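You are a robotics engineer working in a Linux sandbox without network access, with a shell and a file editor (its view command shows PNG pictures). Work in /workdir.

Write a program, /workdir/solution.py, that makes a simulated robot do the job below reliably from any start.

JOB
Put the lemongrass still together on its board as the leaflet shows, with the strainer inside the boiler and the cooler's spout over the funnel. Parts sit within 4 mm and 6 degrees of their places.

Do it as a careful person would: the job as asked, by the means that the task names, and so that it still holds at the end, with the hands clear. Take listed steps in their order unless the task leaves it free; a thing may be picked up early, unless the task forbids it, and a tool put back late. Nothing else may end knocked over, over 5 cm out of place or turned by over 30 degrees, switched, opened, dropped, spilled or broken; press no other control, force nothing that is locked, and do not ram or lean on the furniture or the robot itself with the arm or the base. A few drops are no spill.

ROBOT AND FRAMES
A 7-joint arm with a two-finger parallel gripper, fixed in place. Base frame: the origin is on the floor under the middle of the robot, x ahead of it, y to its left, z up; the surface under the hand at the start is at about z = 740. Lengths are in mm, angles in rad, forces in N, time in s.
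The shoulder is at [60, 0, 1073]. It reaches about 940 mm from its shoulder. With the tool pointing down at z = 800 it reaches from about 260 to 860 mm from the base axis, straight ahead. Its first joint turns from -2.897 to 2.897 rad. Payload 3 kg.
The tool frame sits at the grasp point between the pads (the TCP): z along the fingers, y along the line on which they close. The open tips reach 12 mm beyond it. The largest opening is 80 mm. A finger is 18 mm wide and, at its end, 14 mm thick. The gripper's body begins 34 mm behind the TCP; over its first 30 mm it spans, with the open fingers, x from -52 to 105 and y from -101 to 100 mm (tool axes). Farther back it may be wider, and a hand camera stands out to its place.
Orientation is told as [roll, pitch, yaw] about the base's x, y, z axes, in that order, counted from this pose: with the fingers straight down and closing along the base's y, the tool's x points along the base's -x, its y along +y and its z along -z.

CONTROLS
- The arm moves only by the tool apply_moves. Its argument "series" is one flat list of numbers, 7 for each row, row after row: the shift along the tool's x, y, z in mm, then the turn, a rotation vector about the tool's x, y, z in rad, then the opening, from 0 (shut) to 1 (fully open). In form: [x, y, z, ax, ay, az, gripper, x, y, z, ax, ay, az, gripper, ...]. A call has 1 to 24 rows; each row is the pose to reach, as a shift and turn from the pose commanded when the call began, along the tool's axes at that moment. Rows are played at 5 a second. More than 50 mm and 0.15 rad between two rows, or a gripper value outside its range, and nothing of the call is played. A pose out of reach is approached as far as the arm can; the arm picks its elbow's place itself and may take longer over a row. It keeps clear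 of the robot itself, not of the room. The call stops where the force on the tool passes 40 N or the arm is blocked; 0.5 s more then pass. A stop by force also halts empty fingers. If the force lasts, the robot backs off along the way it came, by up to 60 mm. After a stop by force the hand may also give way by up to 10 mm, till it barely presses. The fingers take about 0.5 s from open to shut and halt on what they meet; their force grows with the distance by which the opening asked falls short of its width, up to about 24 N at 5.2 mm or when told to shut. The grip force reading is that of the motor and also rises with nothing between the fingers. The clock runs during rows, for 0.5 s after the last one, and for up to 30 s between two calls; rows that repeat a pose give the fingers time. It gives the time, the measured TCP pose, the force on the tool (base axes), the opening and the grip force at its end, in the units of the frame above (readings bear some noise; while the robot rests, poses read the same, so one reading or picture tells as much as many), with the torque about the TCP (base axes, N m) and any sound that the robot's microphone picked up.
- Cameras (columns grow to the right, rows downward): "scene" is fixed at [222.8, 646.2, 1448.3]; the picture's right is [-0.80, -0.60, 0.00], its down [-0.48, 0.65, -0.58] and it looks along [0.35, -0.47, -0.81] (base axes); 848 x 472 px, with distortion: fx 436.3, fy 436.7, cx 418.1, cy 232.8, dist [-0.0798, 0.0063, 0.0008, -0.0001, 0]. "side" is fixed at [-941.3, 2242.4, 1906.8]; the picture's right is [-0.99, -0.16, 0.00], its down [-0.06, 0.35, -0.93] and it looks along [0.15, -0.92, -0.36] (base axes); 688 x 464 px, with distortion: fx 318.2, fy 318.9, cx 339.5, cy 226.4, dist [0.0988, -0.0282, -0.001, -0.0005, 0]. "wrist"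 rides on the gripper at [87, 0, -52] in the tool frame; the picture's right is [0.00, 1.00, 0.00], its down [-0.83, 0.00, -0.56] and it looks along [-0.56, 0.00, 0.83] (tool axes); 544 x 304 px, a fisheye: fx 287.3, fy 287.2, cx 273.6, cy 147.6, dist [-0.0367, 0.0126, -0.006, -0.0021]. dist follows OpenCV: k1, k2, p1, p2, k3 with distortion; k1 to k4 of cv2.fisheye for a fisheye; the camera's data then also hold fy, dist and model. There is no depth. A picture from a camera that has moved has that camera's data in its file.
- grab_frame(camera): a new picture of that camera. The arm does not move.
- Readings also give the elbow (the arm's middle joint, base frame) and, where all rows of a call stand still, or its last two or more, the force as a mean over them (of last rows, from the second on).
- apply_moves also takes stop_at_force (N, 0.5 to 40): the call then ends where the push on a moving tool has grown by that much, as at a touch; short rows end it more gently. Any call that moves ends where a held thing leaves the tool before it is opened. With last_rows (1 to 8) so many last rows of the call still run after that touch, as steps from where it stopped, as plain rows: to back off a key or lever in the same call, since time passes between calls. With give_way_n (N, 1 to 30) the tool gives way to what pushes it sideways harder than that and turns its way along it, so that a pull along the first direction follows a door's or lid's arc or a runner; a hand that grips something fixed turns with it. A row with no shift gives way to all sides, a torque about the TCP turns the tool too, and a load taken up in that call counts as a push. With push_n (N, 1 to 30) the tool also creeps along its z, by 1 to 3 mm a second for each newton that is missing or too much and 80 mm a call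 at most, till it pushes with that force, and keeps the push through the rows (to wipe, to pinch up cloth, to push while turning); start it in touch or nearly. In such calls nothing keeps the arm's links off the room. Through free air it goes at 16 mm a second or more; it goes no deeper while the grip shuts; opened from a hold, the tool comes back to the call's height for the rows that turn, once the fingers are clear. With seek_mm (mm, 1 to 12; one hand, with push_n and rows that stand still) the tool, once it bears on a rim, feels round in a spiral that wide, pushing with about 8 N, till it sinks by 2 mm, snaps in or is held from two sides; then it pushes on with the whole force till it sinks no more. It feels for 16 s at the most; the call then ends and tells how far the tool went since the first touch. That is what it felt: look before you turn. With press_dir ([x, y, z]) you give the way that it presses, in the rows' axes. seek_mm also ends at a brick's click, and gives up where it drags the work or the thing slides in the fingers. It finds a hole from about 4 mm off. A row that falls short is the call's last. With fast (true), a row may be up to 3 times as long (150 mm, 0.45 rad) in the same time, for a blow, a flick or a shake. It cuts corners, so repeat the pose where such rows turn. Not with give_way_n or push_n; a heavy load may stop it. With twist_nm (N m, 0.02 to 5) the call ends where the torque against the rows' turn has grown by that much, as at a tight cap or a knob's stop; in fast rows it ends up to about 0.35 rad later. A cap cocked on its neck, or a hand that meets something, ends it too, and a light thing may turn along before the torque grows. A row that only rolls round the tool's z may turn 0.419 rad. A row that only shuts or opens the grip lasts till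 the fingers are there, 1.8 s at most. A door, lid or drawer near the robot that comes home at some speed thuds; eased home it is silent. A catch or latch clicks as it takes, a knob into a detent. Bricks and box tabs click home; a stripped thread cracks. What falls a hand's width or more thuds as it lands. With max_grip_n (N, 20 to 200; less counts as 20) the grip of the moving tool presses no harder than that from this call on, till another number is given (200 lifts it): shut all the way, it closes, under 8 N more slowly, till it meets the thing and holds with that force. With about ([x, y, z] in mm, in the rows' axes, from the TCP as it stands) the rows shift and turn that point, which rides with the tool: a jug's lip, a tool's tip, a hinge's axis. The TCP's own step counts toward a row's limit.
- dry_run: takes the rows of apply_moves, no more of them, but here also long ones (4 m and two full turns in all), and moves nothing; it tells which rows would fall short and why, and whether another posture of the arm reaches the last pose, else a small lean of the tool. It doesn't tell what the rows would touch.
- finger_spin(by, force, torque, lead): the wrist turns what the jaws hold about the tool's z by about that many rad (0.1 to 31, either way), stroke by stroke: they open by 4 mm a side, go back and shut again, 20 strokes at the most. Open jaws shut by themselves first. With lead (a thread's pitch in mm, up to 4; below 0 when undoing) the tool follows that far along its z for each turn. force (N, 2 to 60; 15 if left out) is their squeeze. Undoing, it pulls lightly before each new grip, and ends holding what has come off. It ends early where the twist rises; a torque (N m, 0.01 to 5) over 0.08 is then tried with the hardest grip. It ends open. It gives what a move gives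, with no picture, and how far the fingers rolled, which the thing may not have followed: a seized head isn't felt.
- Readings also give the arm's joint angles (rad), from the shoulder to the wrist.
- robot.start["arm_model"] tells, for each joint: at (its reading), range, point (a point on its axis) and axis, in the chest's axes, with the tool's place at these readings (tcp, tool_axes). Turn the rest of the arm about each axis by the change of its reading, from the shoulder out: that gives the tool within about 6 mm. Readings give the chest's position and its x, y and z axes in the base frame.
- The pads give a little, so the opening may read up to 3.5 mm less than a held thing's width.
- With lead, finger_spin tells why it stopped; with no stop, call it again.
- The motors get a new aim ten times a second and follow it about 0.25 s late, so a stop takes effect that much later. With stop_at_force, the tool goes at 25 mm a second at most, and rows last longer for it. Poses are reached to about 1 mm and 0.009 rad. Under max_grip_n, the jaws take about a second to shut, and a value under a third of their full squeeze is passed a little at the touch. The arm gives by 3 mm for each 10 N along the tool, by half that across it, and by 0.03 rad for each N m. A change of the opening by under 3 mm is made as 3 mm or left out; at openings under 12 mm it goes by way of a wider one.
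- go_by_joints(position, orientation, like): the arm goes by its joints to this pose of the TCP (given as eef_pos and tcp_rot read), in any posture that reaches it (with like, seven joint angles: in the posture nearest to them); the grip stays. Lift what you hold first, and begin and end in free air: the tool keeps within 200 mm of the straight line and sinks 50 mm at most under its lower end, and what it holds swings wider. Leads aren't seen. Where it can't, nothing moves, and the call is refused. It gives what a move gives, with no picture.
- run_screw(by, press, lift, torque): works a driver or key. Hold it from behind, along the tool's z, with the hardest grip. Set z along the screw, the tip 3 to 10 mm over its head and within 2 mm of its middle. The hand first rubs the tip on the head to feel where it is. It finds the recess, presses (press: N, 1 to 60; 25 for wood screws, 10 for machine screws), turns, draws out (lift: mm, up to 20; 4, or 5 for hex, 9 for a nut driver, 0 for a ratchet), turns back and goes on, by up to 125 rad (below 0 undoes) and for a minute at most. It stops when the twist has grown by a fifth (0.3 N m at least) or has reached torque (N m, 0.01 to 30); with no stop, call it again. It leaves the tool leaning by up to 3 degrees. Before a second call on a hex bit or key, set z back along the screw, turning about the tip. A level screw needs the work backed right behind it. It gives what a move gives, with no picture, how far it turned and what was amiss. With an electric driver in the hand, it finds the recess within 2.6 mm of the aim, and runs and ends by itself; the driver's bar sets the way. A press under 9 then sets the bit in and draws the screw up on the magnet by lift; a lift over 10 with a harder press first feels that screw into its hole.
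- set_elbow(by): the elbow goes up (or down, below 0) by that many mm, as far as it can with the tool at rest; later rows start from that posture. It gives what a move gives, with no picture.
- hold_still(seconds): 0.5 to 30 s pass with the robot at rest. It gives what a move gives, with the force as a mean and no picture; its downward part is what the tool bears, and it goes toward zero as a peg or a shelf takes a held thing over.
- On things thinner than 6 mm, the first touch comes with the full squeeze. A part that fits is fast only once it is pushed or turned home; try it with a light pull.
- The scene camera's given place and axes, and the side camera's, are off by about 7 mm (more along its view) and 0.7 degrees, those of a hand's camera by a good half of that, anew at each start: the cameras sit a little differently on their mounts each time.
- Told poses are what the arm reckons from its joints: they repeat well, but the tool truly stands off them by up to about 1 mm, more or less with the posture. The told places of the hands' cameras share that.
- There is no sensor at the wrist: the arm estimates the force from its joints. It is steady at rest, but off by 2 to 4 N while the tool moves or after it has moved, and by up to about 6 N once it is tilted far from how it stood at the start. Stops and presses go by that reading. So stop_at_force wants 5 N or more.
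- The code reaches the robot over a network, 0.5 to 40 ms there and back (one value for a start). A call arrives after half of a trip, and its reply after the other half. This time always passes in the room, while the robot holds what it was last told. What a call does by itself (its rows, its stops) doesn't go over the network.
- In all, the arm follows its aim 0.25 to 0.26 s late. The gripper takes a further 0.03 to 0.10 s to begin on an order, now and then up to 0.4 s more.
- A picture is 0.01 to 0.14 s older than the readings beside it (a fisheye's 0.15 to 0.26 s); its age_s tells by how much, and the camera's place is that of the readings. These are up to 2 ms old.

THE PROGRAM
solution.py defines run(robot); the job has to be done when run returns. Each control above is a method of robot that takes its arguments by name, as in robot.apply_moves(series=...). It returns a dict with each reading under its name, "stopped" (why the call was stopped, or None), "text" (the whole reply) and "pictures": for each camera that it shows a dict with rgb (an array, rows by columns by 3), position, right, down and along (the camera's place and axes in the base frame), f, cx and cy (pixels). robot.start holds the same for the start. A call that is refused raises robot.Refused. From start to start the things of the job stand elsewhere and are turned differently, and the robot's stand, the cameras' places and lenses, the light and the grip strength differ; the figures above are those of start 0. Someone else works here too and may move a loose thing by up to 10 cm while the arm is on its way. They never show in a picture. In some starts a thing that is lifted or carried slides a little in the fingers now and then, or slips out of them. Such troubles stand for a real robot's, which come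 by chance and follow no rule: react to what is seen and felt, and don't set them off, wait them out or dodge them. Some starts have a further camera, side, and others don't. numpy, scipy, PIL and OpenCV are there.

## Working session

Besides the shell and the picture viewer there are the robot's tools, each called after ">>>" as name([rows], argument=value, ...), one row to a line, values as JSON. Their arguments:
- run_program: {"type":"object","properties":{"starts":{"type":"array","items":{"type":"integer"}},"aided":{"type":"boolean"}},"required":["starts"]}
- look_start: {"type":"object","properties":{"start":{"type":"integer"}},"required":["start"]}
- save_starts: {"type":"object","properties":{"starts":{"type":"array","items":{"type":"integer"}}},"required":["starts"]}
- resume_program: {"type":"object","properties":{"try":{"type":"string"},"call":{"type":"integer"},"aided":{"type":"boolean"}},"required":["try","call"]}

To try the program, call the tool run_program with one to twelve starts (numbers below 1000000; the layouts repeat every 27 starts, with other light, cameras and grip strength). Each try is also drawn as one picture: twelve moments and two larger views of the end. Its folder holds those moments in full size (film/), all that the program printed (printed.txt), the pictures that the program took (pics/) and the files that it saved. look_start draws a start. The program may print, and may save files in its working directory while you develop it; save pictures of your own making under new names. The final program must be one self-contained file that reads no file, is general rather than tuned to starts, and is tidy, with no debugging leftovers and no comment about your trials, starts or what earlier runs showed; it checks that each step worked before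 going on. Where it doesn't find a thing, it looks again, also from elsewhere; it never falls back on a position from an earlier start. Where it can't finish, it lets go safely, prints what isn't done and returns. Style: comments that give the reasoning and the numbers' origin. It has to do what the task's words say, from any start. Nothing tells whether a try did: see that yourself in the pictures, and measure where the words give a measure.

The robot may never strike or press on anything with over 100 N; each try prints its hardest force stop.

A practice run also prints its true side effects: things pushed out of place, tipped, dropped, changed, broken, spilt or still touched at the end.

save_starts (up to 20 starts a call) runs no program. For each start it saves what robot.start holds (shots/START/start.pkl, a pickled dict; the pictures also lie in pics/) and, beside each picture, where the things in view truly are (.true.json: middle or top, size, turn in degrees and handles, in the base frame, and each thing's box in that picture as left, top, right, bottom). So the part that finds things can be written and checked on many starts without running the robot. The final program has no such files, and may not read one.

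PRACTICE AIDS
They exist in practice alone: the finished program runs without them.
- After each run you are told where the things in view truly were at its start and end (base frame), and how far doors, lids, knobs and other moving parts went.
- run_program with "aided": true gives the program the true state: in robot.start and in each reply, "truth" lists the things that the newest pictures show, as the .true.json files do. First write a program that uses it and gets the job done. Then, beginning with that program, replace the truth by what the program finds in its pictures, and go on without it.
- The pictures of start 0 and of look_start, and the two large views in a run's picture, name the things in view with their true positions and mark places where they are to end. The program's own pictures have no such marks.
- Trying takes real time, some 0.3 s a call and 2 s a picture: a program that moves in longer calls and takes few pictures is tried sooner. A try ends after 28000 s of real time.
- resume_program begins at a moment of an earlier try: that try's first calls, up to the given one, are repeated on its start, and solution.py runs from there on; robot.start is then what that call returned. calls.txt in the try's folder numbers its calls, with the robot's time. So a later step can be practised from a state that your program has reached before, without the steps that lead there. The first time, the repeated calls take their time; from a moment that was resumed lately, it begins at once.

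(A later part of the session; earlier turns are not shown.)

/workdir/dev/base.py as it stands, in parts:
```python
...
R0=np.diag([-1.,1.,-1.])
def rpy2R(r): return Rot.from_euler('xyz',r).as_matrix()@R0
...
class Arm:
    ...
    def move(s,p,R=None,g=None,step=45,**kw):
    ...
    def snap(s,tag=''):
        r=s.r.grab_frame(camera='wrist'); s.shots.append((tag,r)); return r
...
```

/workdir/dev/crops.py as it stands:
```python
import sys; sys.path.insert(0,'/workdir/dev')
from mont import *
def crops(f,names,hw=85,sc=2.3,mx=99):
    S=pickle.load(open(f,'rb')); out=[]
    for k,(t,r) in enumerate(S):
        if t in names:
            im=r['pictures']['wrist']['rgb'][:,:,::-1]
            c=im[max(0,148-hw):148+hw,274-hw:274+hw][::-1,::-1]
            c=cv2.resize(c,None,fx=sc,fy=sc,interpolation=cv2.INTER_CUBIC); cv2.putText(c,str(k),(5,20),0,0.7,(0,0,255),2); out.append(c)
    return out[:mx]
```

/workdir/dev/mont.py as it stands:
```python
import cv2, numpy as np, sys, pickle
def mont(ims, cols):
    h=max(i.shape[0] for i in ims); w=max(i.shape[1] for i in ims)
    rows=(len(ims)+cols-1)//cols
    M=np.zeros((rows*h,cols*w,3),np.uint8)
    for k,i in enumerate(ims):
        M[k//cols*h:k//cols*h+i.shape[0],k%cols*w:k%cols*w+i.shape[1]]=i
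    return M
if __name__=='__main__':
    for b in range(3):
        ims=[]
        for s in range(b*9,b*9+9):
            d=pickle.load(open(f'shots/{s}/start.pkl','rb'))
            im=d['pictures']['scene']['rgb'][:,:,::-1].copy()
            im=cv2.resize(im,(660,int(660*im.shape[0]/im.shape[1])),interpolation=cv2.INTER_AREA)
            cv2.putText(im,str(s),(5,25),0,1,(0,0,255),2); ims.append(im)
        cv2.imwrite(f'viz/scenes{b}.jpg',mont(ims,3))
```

View /workdir/viz/a.jpg

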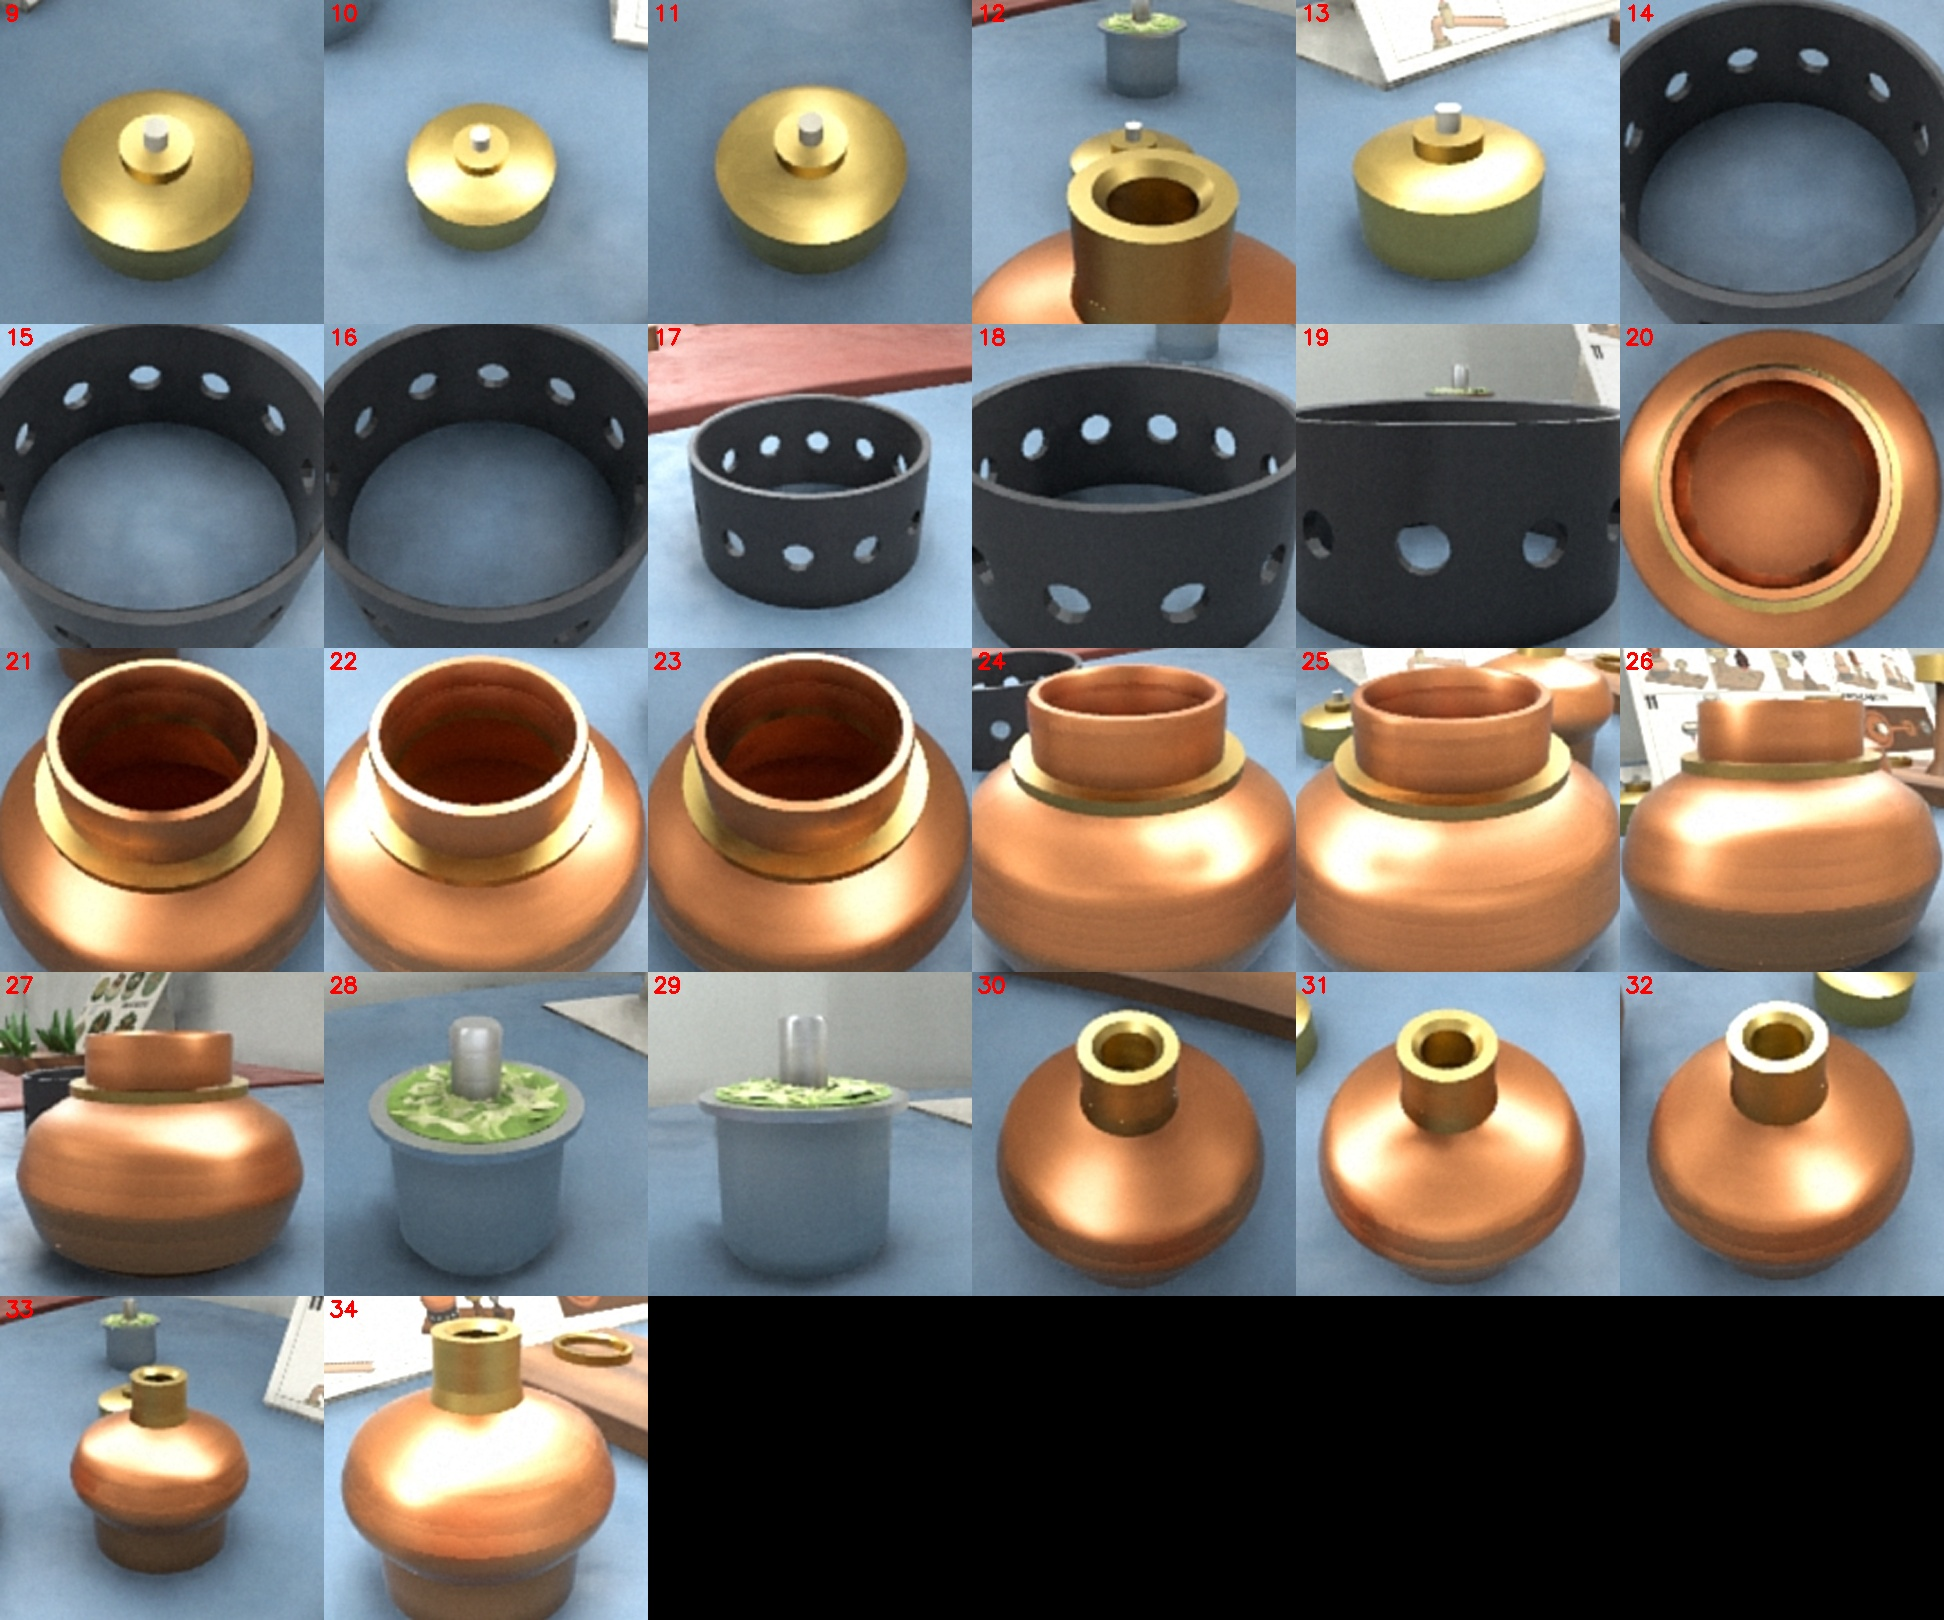

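View /workdir/viz/b.jpg

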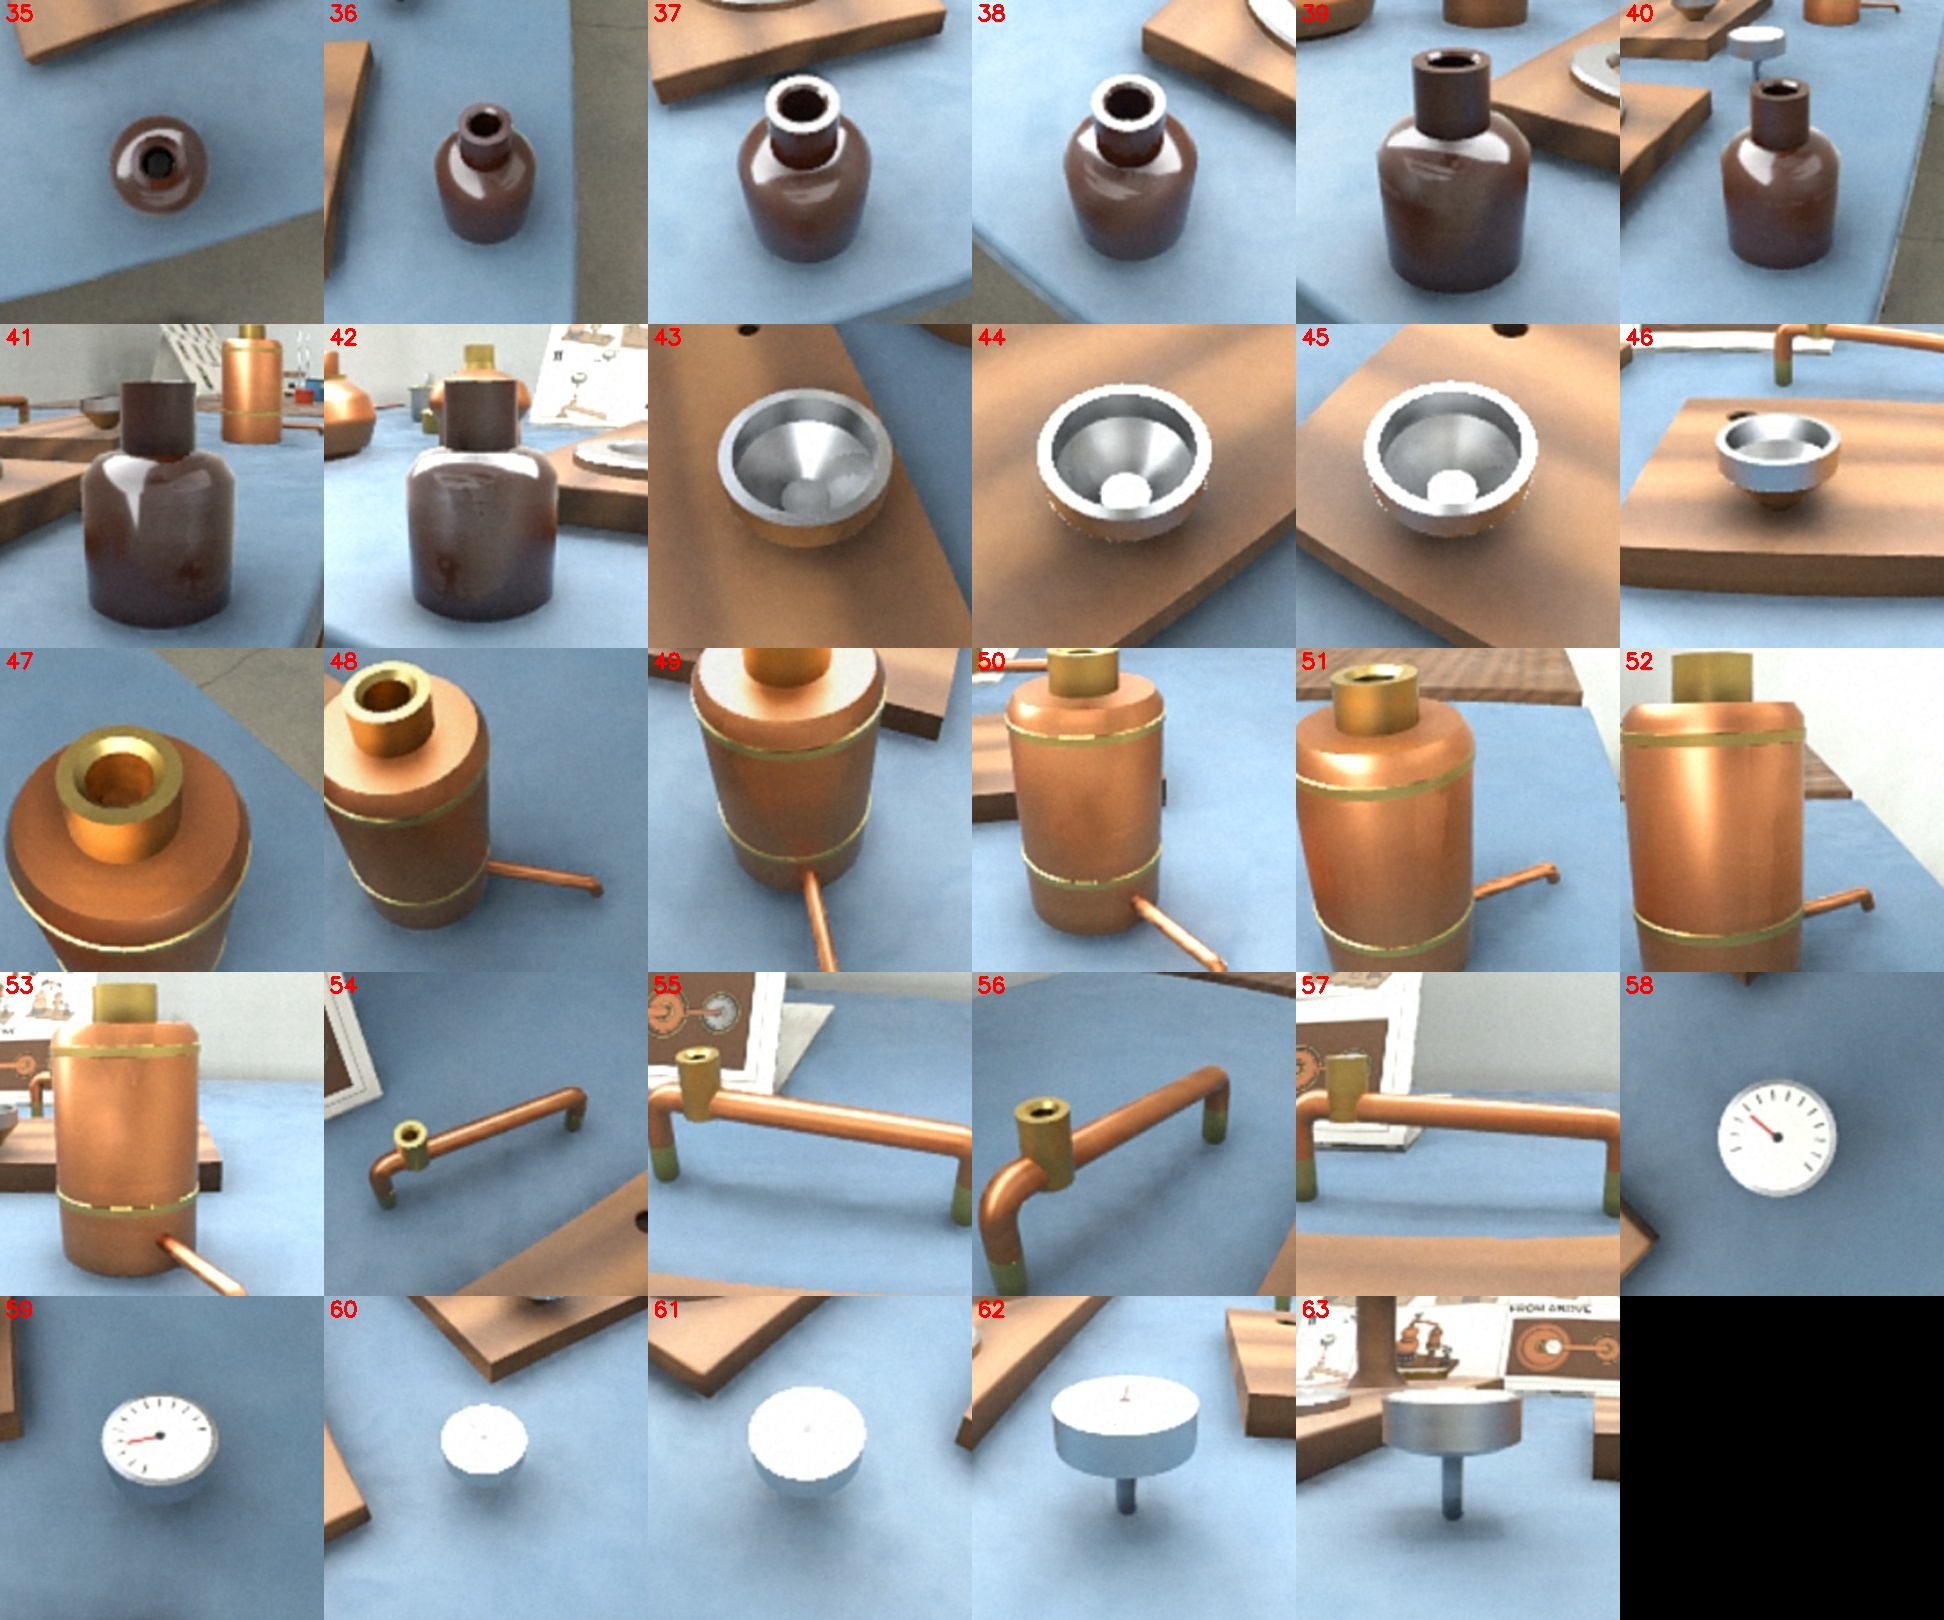

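```bash
cd /workdir; python3 - <<'E'
import sys; sys.path.insert(0,'/workdir/dev')
from crops import *
S=pickle.load(open('runs/006_start22/shots.pkl','rb')); S0=pickle.load(open('runs/005_start20/shots.pkl','rb'))
ims=[cv2.resize(r['pictures']['wrist']['rgb'][::-1,::-1,::-1],None,fx=1.7,fy=1.7,interpolation=cv2.INTER_CUBIC) for t,r in [S0[0],S0[3],S0[7],S[4]]]
cv2.imwrite('viz/a.jpg',mont(ims,2))
E
```

```text
(no output)
```

View /workdir/viz/a.jpg

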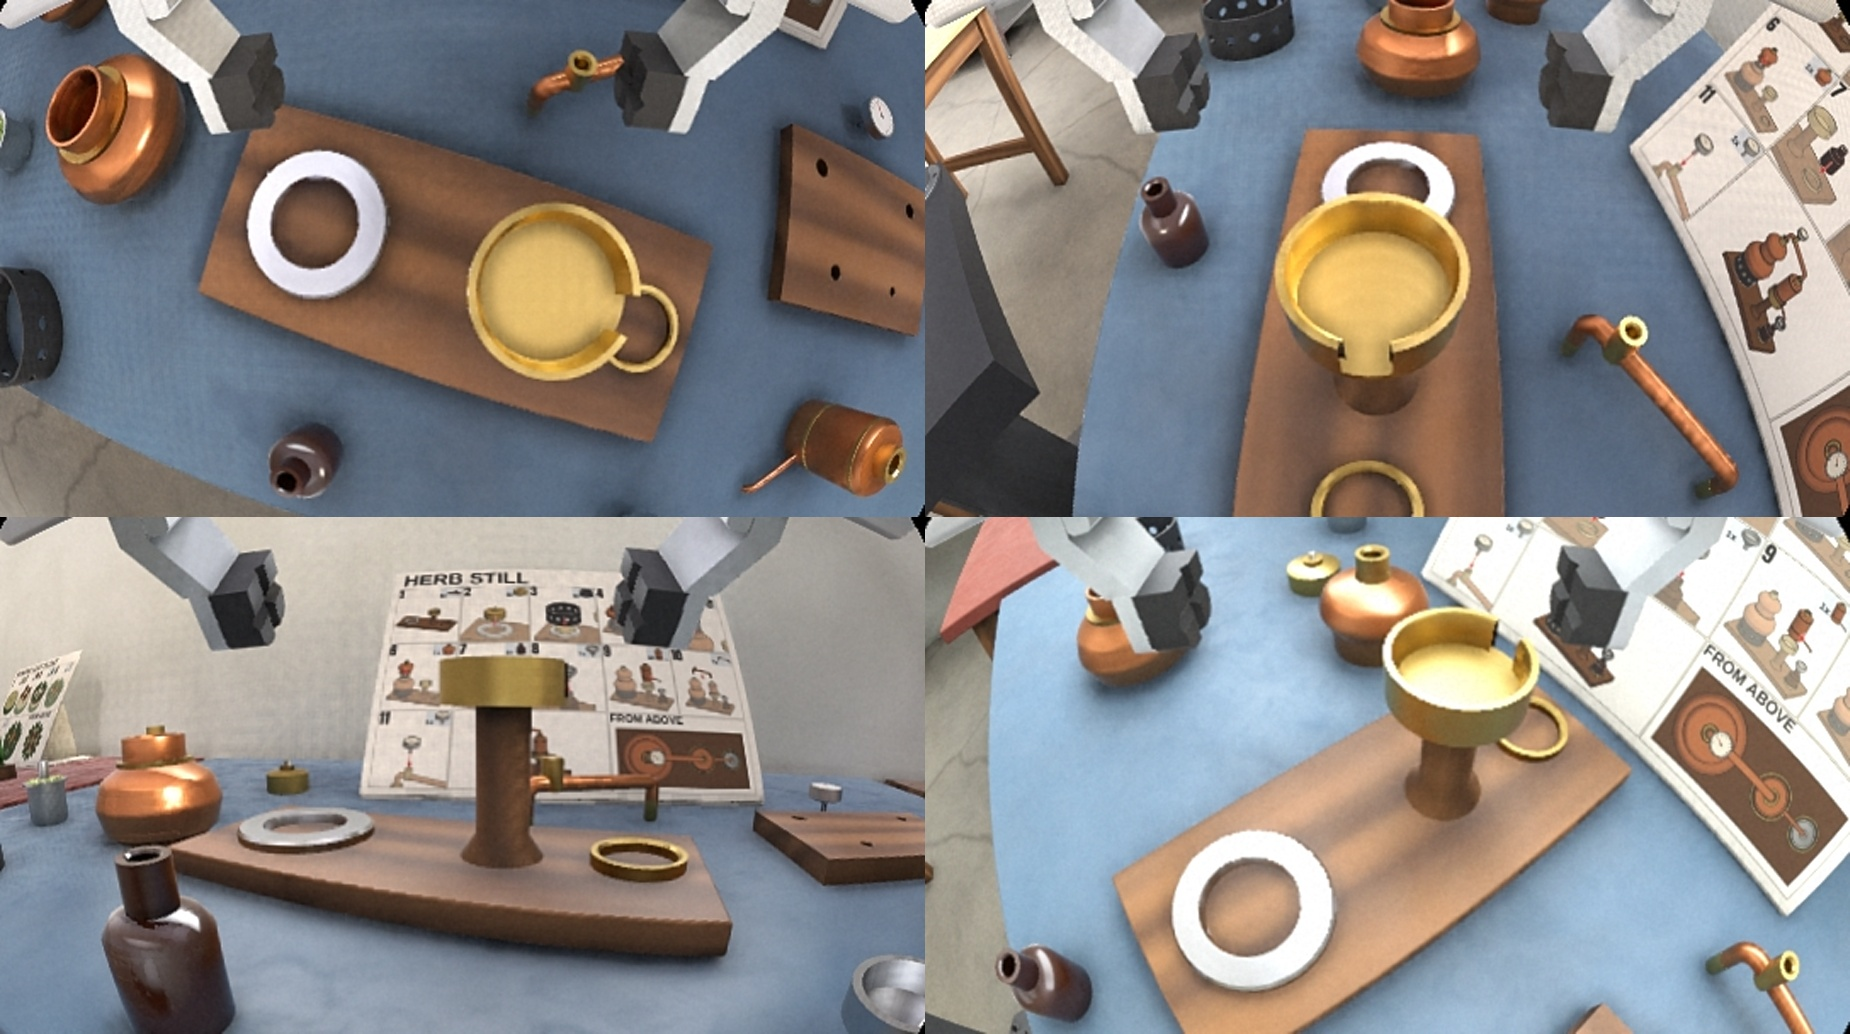

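```bash
cd /workdir; cat > dev/cam.py <<'E'
import numpy as np, cv2, pickle
from scipy.spatial.transform import Rotation as Rot
class Cam:
    def __init__(s,pic,cal=np.zeros(6)):
        s.rgb=pic['rgb']; s.p0=np.array(pic['position'],float); R=np.array([pic['right'],pic['down'],pic['along']],float).T
        u,_,vt=np.linalg.svd(R); s.R0=u@vt
        s.f=np.array([pic['f'],pic['fy']]); s.c=np.array([pic['cx'],pic['cy']]); s.k=np.array(pic['dist']); s.set(cal)
    def set(s,cal):
        s.p=s.p0+s.R0@cal[:3]; s.R=s.R0@Rot.from_rotvec(cal[3:6]).as_matrix(); return s
    def proj(s,P):
        q=(np.asarray(P,float)-s.p)@s.R; r=np.hypot(q[...,0],q[...,1])+1e-9; t=np.arctan2(r,q[...,2]); t2=t*t; k=s.k
        d=t*(1+t2*(k[0]+t2*(k[1]+t2*(k[2]+t2*k[3]))))
        d=np.where(t>1.25,t,d)
        return q[...,:2]*(d/r)[...,None]*s.f+s.c
    def ray(s,uv):
        m=(np.asarray(uv,float)-s.c)/s.f; d=np.linalg.norm(m,axis=-1)+1e-12; t=d.copy(); k=s.k
        for _ in range(8):
            t2=t*t; t=d/(1+t2*(k[0]+t2*(k[1]+t2*(k[2]+t2*k[3]))))
        return np.concatenate([m*(np.sin(t)/d)[...,None],np.cos(t)[...,None]],-1)@s.R.T
E
cat > dev/calib_sift.py <<'E'
import sys; sys.path.insert(0,'/workdir/dev')
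from cam import *
from scipy.optimize import least_squares
def calib(S):
    C=[Cam(r['pictures']['wrist']) for t,r in S]
    sift=cv2.SIFT_create(1500,contrastThreshold=0.02,enable_precise_upscale=True); F=[]
    mask=np.full((304,544),255,np.uint8); mask[215:,:190]=0; mask[215:,355:]=0
    for c in C:
        k,d=sift.detectAndCompute(cv2.cvtColor(c.rgb,cv2.COLOR_RGB2GRAY),mask); F.append((np.array([q.pt for q in k]),d))
    bf=cv2.BFMatcher(); M=[]
    for i in range(len(C)):
        for j in range(i+1,len(C)):
            b=np.linalg.norm(C[i].p-C[j].p)
            if b<30 or b>400 or F[i][1] is None or F[j][1] is None or len(F[j][0])<3: continue
            m=[(a.queryIdx,a.trainIdx) for a,bb in bf.knnMatch(F[i][1],F[j][1],k=2) if a.distance<0.7*bb.distance]
            if len(m)<5: continue
            m=np.array(m); M.append((i,j,F[i][0][m[:,0]],F[j][0][m[:,1]]))
    def res(x):
        for c in C: c.set(x*[1,1,1,.003,.003,.003]); 
        o=[]
        for i,j,a,b in M:
            ra,rb=C[i].ray(a),C[j].ray(b); t=C[j].p-C[i].p; n1=np.cross(t,ra); n2=np.cross(t,rb)
            o.append(287*np.sum(n1*rb,1)/np.sqrt(np.sum(n1**2,1)+np.sum(n2**2,1)))
        return np.concatenate(o)
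    x=np.zeros(6)
    for fs in (3,1,0.4): x=least_squares(res,x,loss='cauchy',f_scale=fs).x
    r=res(x); print(len(r),np.median(np.abs(r)),np.median(np.abs(res(np.zeros(6)))))
    return x*[1,1,1,.003,.003,.003]
if __name__=='__main__':
    for f in sys.argv[1:]:
        S=pickle.load(open(f+'/shots.pkl','rb')); x=calib(S); print(x[:3],np.degrees(x[3:])); np.save(f+'/cal.npy',x)
        print(calib(S[::2]),calib(S[1::2]))
E
time python3 dev/calib_sift.py runs/006_start22 runs/005_start20
```

```text
13803 24.102813607745084 24.004608179913625
[-1.53317289 -0.11126727  0.53450948] [-0.23842576  0.45229581  0.3006872 ]
3569 23.370916482274456 23.431879562473597
3034 31.029037621554796 30.676072757014737
[-1.22020039 -0.35455251  0.62349823 -0.00480165  0.00686599  0.00474638] [-2.14568764 -0.4248115   0.88219368 -0.00380644  0.01002537  0.00552439]
20544 6.749123696433076 6.982417047341252
[-2.43665755 -0.81233504 -3.22662444] [-0.08137142  0.06548752 -0.09289584]
4702 11.544497363755347 11.282475251477239
5045 5.794921921290468 6.123203768585348
[-2.23804475e+00 -4.25885261e-01 -3.62075087e+00 -1.46007414e-03
  1.04697916e-03 -1.64941742e-03] [-2.78971987e+00 -9.49095999e-01 -3.01809259e+00 -1.03224258e-03
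  1.15316447e-03 -1.48059416e-03]
real	1m42.290s
user	2m4.050s
sys	0m1.417s
```

```bash
cd /workdir; cat > dev/side.py <<'E'
import sys; sys.path.insert(0,'/workdir/dev')
from cam import *
from mont import mont
def side(c,ctr,W,H,sc,u=None,z0=740):
    d=np.array([*ctr[:2],0])-[*c.p[:2],0]; d/=np.linalg.norm(d)
    if u is None: u=np.array([d[1],-d[0],0])
    xs=np.arange(-W,W,1/sc); zs=np.arange(H,-12,-1/sc)
    P=np.array([*ctr[:2],z0])+xs[None,:,None]*u+zs[:,None,None]*np.array([0,0,1.])
    m=c.proj(P).astype(np.float32); im=cv2.remap(c.rgb[:,:,::-1],m[...,0],m[...,1],cv2.INTER_CUBIC); g=im.copy()
    for x in range(-int(W)//10*10,int(W),10):
        X=int((x+W)*sc); cv2.line(g,(X,0),(X,9999),(0,255,0) if x else (0,0,255),1); cv2.putText(im,str(x),(X-8,im.shape[0]-4),0,0.4,(0,0,0),1)
    for z in range(0,int(H),10):
        Y=int((H-z)*sc); cv2.line(g,(0,Y),(9999,Y),(0,255,0),1); cv2.putText(im,str(z),(2,Y-2),0,0.45,(0,0,0),1)
    return cv2.addWeighted(im,0.65,g,0.35,0)
if __name__=='__main__':
    S=pickle.load(open('runs/006_start22/shots.pkl','rb')); cal=np.load('runs/006_start22/cal.npy')
    out=[]
    for k,W,H,sc in [(13,32,52,9),(27,60,100,5),(29,36,68,7.5),(34,50,92,6),(42,34,66,7.5),(63,26,40,11)]:
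        t,r=S[k]; c=Cam(r['pictures']['wrist'],cal); T=[x for x in r['truth'] if x['name']==t][0]
        print(t,c.p[2]-740,np.linalg.norm(c.p[:2]-T['centre'][:2])); out.append(side(c,T['centre'],W,H,sc))
    cv2.imwrite('viz/a.jpg',mont(out,3))
    out=[]
    for k,W,H,sc in [(46,26,48,10),(52,80,110,4),(57,80,70,4.2)]:
        t,r=S[k]; c=Cam(r['pictures']['wrist'],cal); T=[x for x in r['truth'] if x['name']==t][0]; y=np.radians(T['yaw']); u=np.array([np.cos(y),np.sin(y),0]); ctr=np.array(T['centre'])
        if t=='copper cooler': ctr=ctr-24*u
        print(t,c.p[2]-740,np.linalg.norm(c.p[:2]-T['centre'][:2])); out.append(side(c,ctr,W,H,sc,None if t=='small funnel' else u))
    S=pickle.load(open('runs/005_start20/shots.pkl','rb')); cal=np.load('runs/005_start20/cal.npy')
    for k,W,H,sc in [(7,160,130,2.1),(35+0,0,0,0)][:1]:
        t,r=S[k]; c=Cam(r['pictures']['wrist'],cal); T=[x for x in r['truth'] if x['name']==t][0]; y=np.radians(T['yaw']); u=np.array([np.cos(y),np.sin(y),0]); ctr=np.array(T['centre'])
        big=side(c,ctr,165,130,6,u)
    m=mont(out,3); cv2.imwrite('viz/b.jpg',np.vstack([cv2.resize(m,(big.shape[1],m.shape[0]*big.shape[1]//m.shape[1])),big]))
E
python3 dev/side.py
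```

```text
spirit lamp 85.83856666683755 116.00809288508057
copper boiler 85.06620867531433 194.76983981160285
lemongrass strainer 60.67049566751177 130.63290827710907
copper dome 118.34142530387635 133.08750288784222
amber bottle 59.56578794235929 131.2303613103276
thermometer 46.37290151270895 130.8314434759705
small funnel 109.7342559481732 150.6528311535972
copper cooler 89.6819511468691 167.59736490694854
copper pipe 71.37103462372954 184.06992878866913
```

View /workdir/viz/a.jpg

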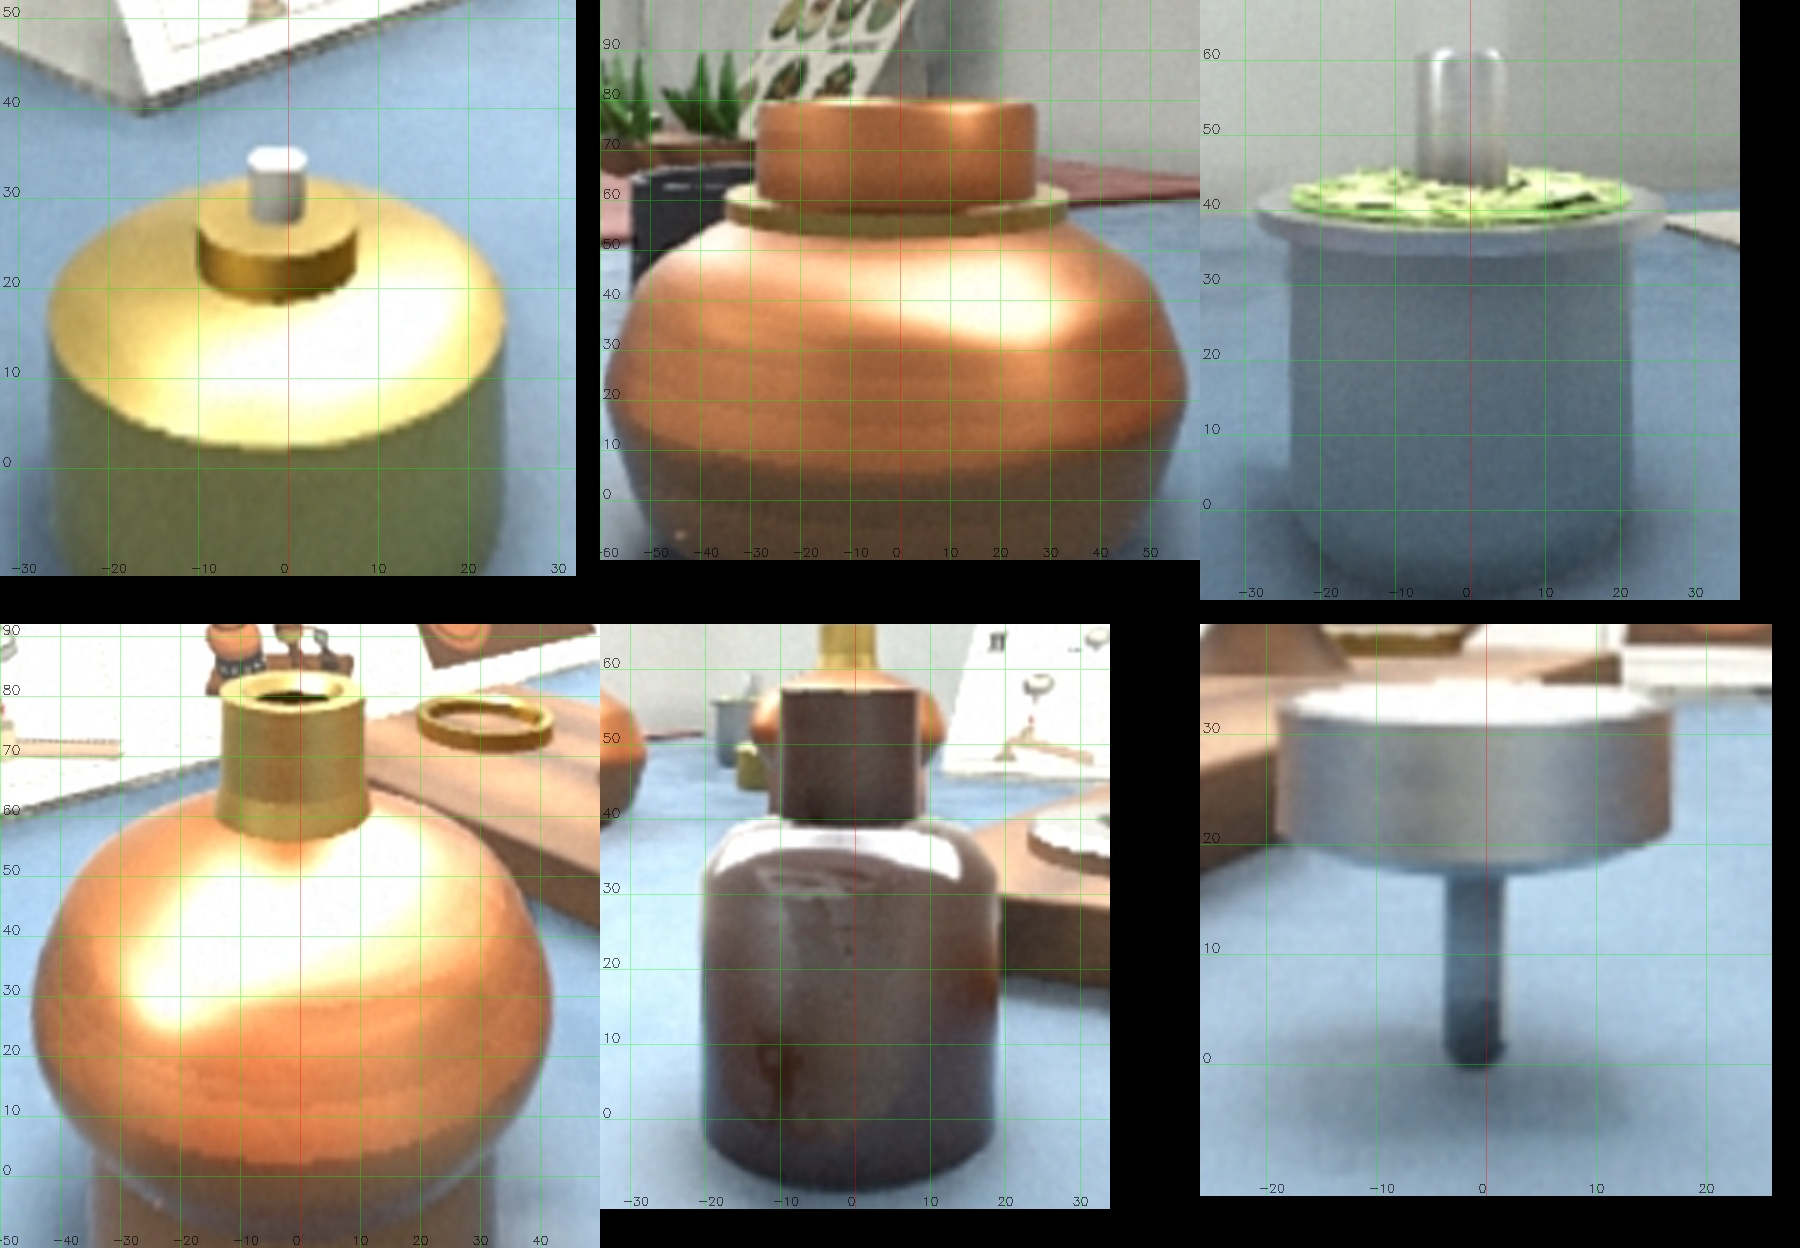

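View /workdir/viz/b.jpg

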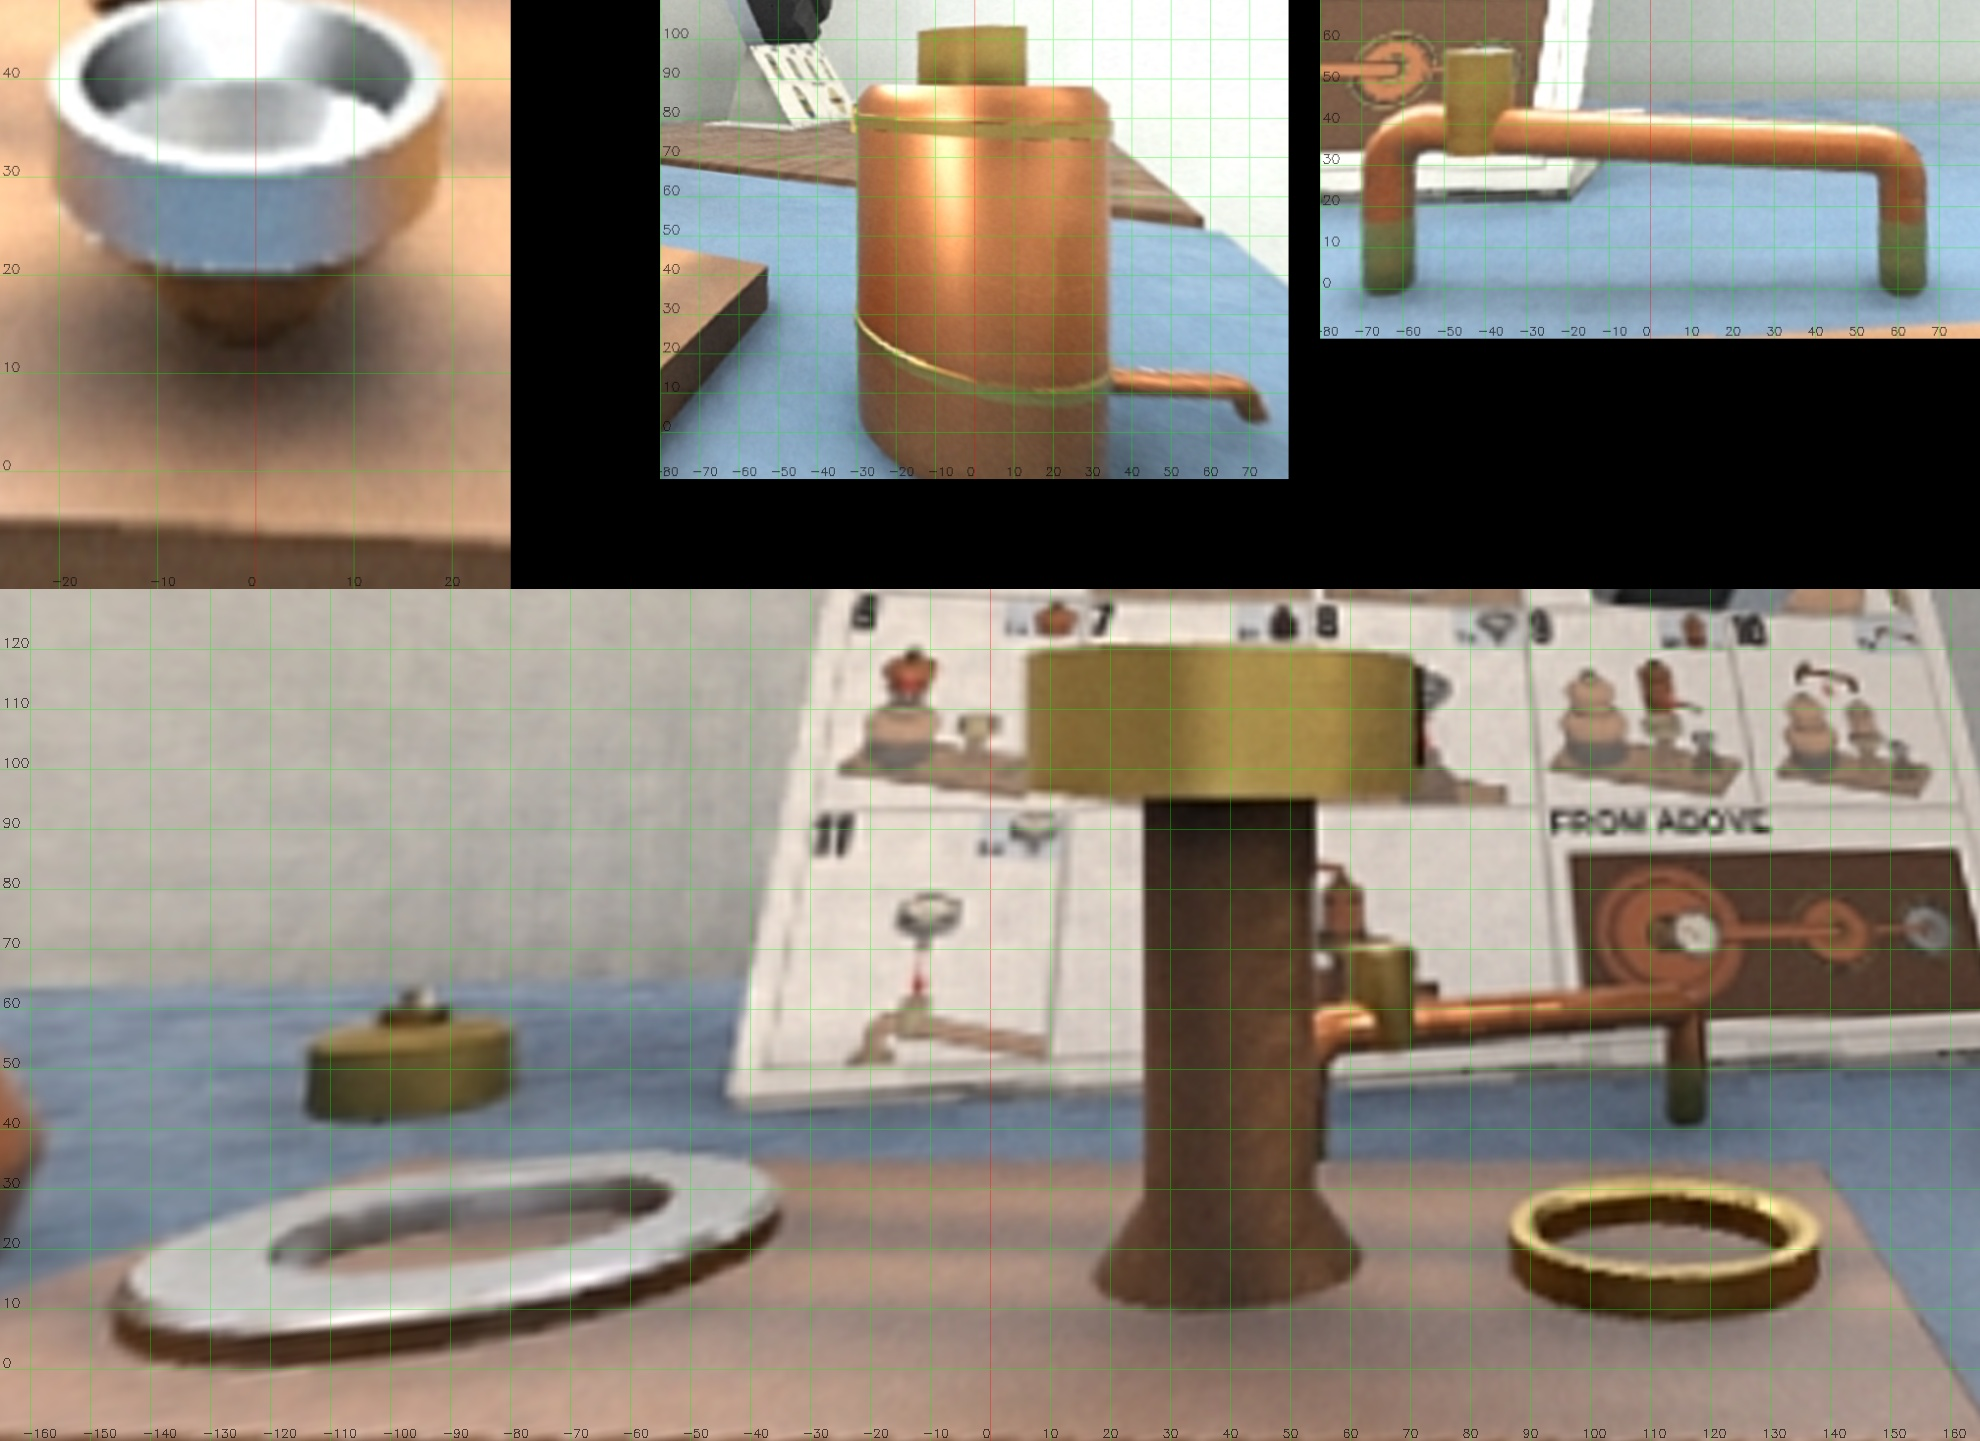

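```bash
cd /workdir; (cat dev/base.py; cat <<'E'
def run(robot):
    a=Arm(robot)
    sc=robot.start['pictures']['scene']; C=np.array(sc['position'])
    out=[]
    # the hand before the scene camera: in profile, from the front and from behind
    d=np.array([0.0,-1,-0.25]); d/=np.linalg.norm(d)
    p=np.array([400,330,1130.])
    for yaw in (0,0.5,np.pi/2,np.pi):
        a.move(p,rpy2R([0,0,yaw/2])); a.move(p,rpy2R([0,0,yaw]),g=1.0 if yaw<3 else 0.3); a.move(p)
        out.append((a.last['eef_pos'],a.last['tcp_rot'],robot.grab_frame(camera='scene')))
    a.move(p,rpy2R([0,0,np.pi/2]))
    for g in (1,0.7,0.5,0.3,0.15,0.04,0):
        a.move(p,g=g); a.move(p); r=a.snap('g'); r['width']=a.last['width']; print(a.last['text'])
    print(robot.set_elbow(by=200)['text'])
    print(robot.dry_run(series=[500,0,0,0,0,0,1])['text'])
    pickle.dump((out,a.shots),open('shots.pkl','wb'))
E
) > solution.py
```

```text
(no output)
```

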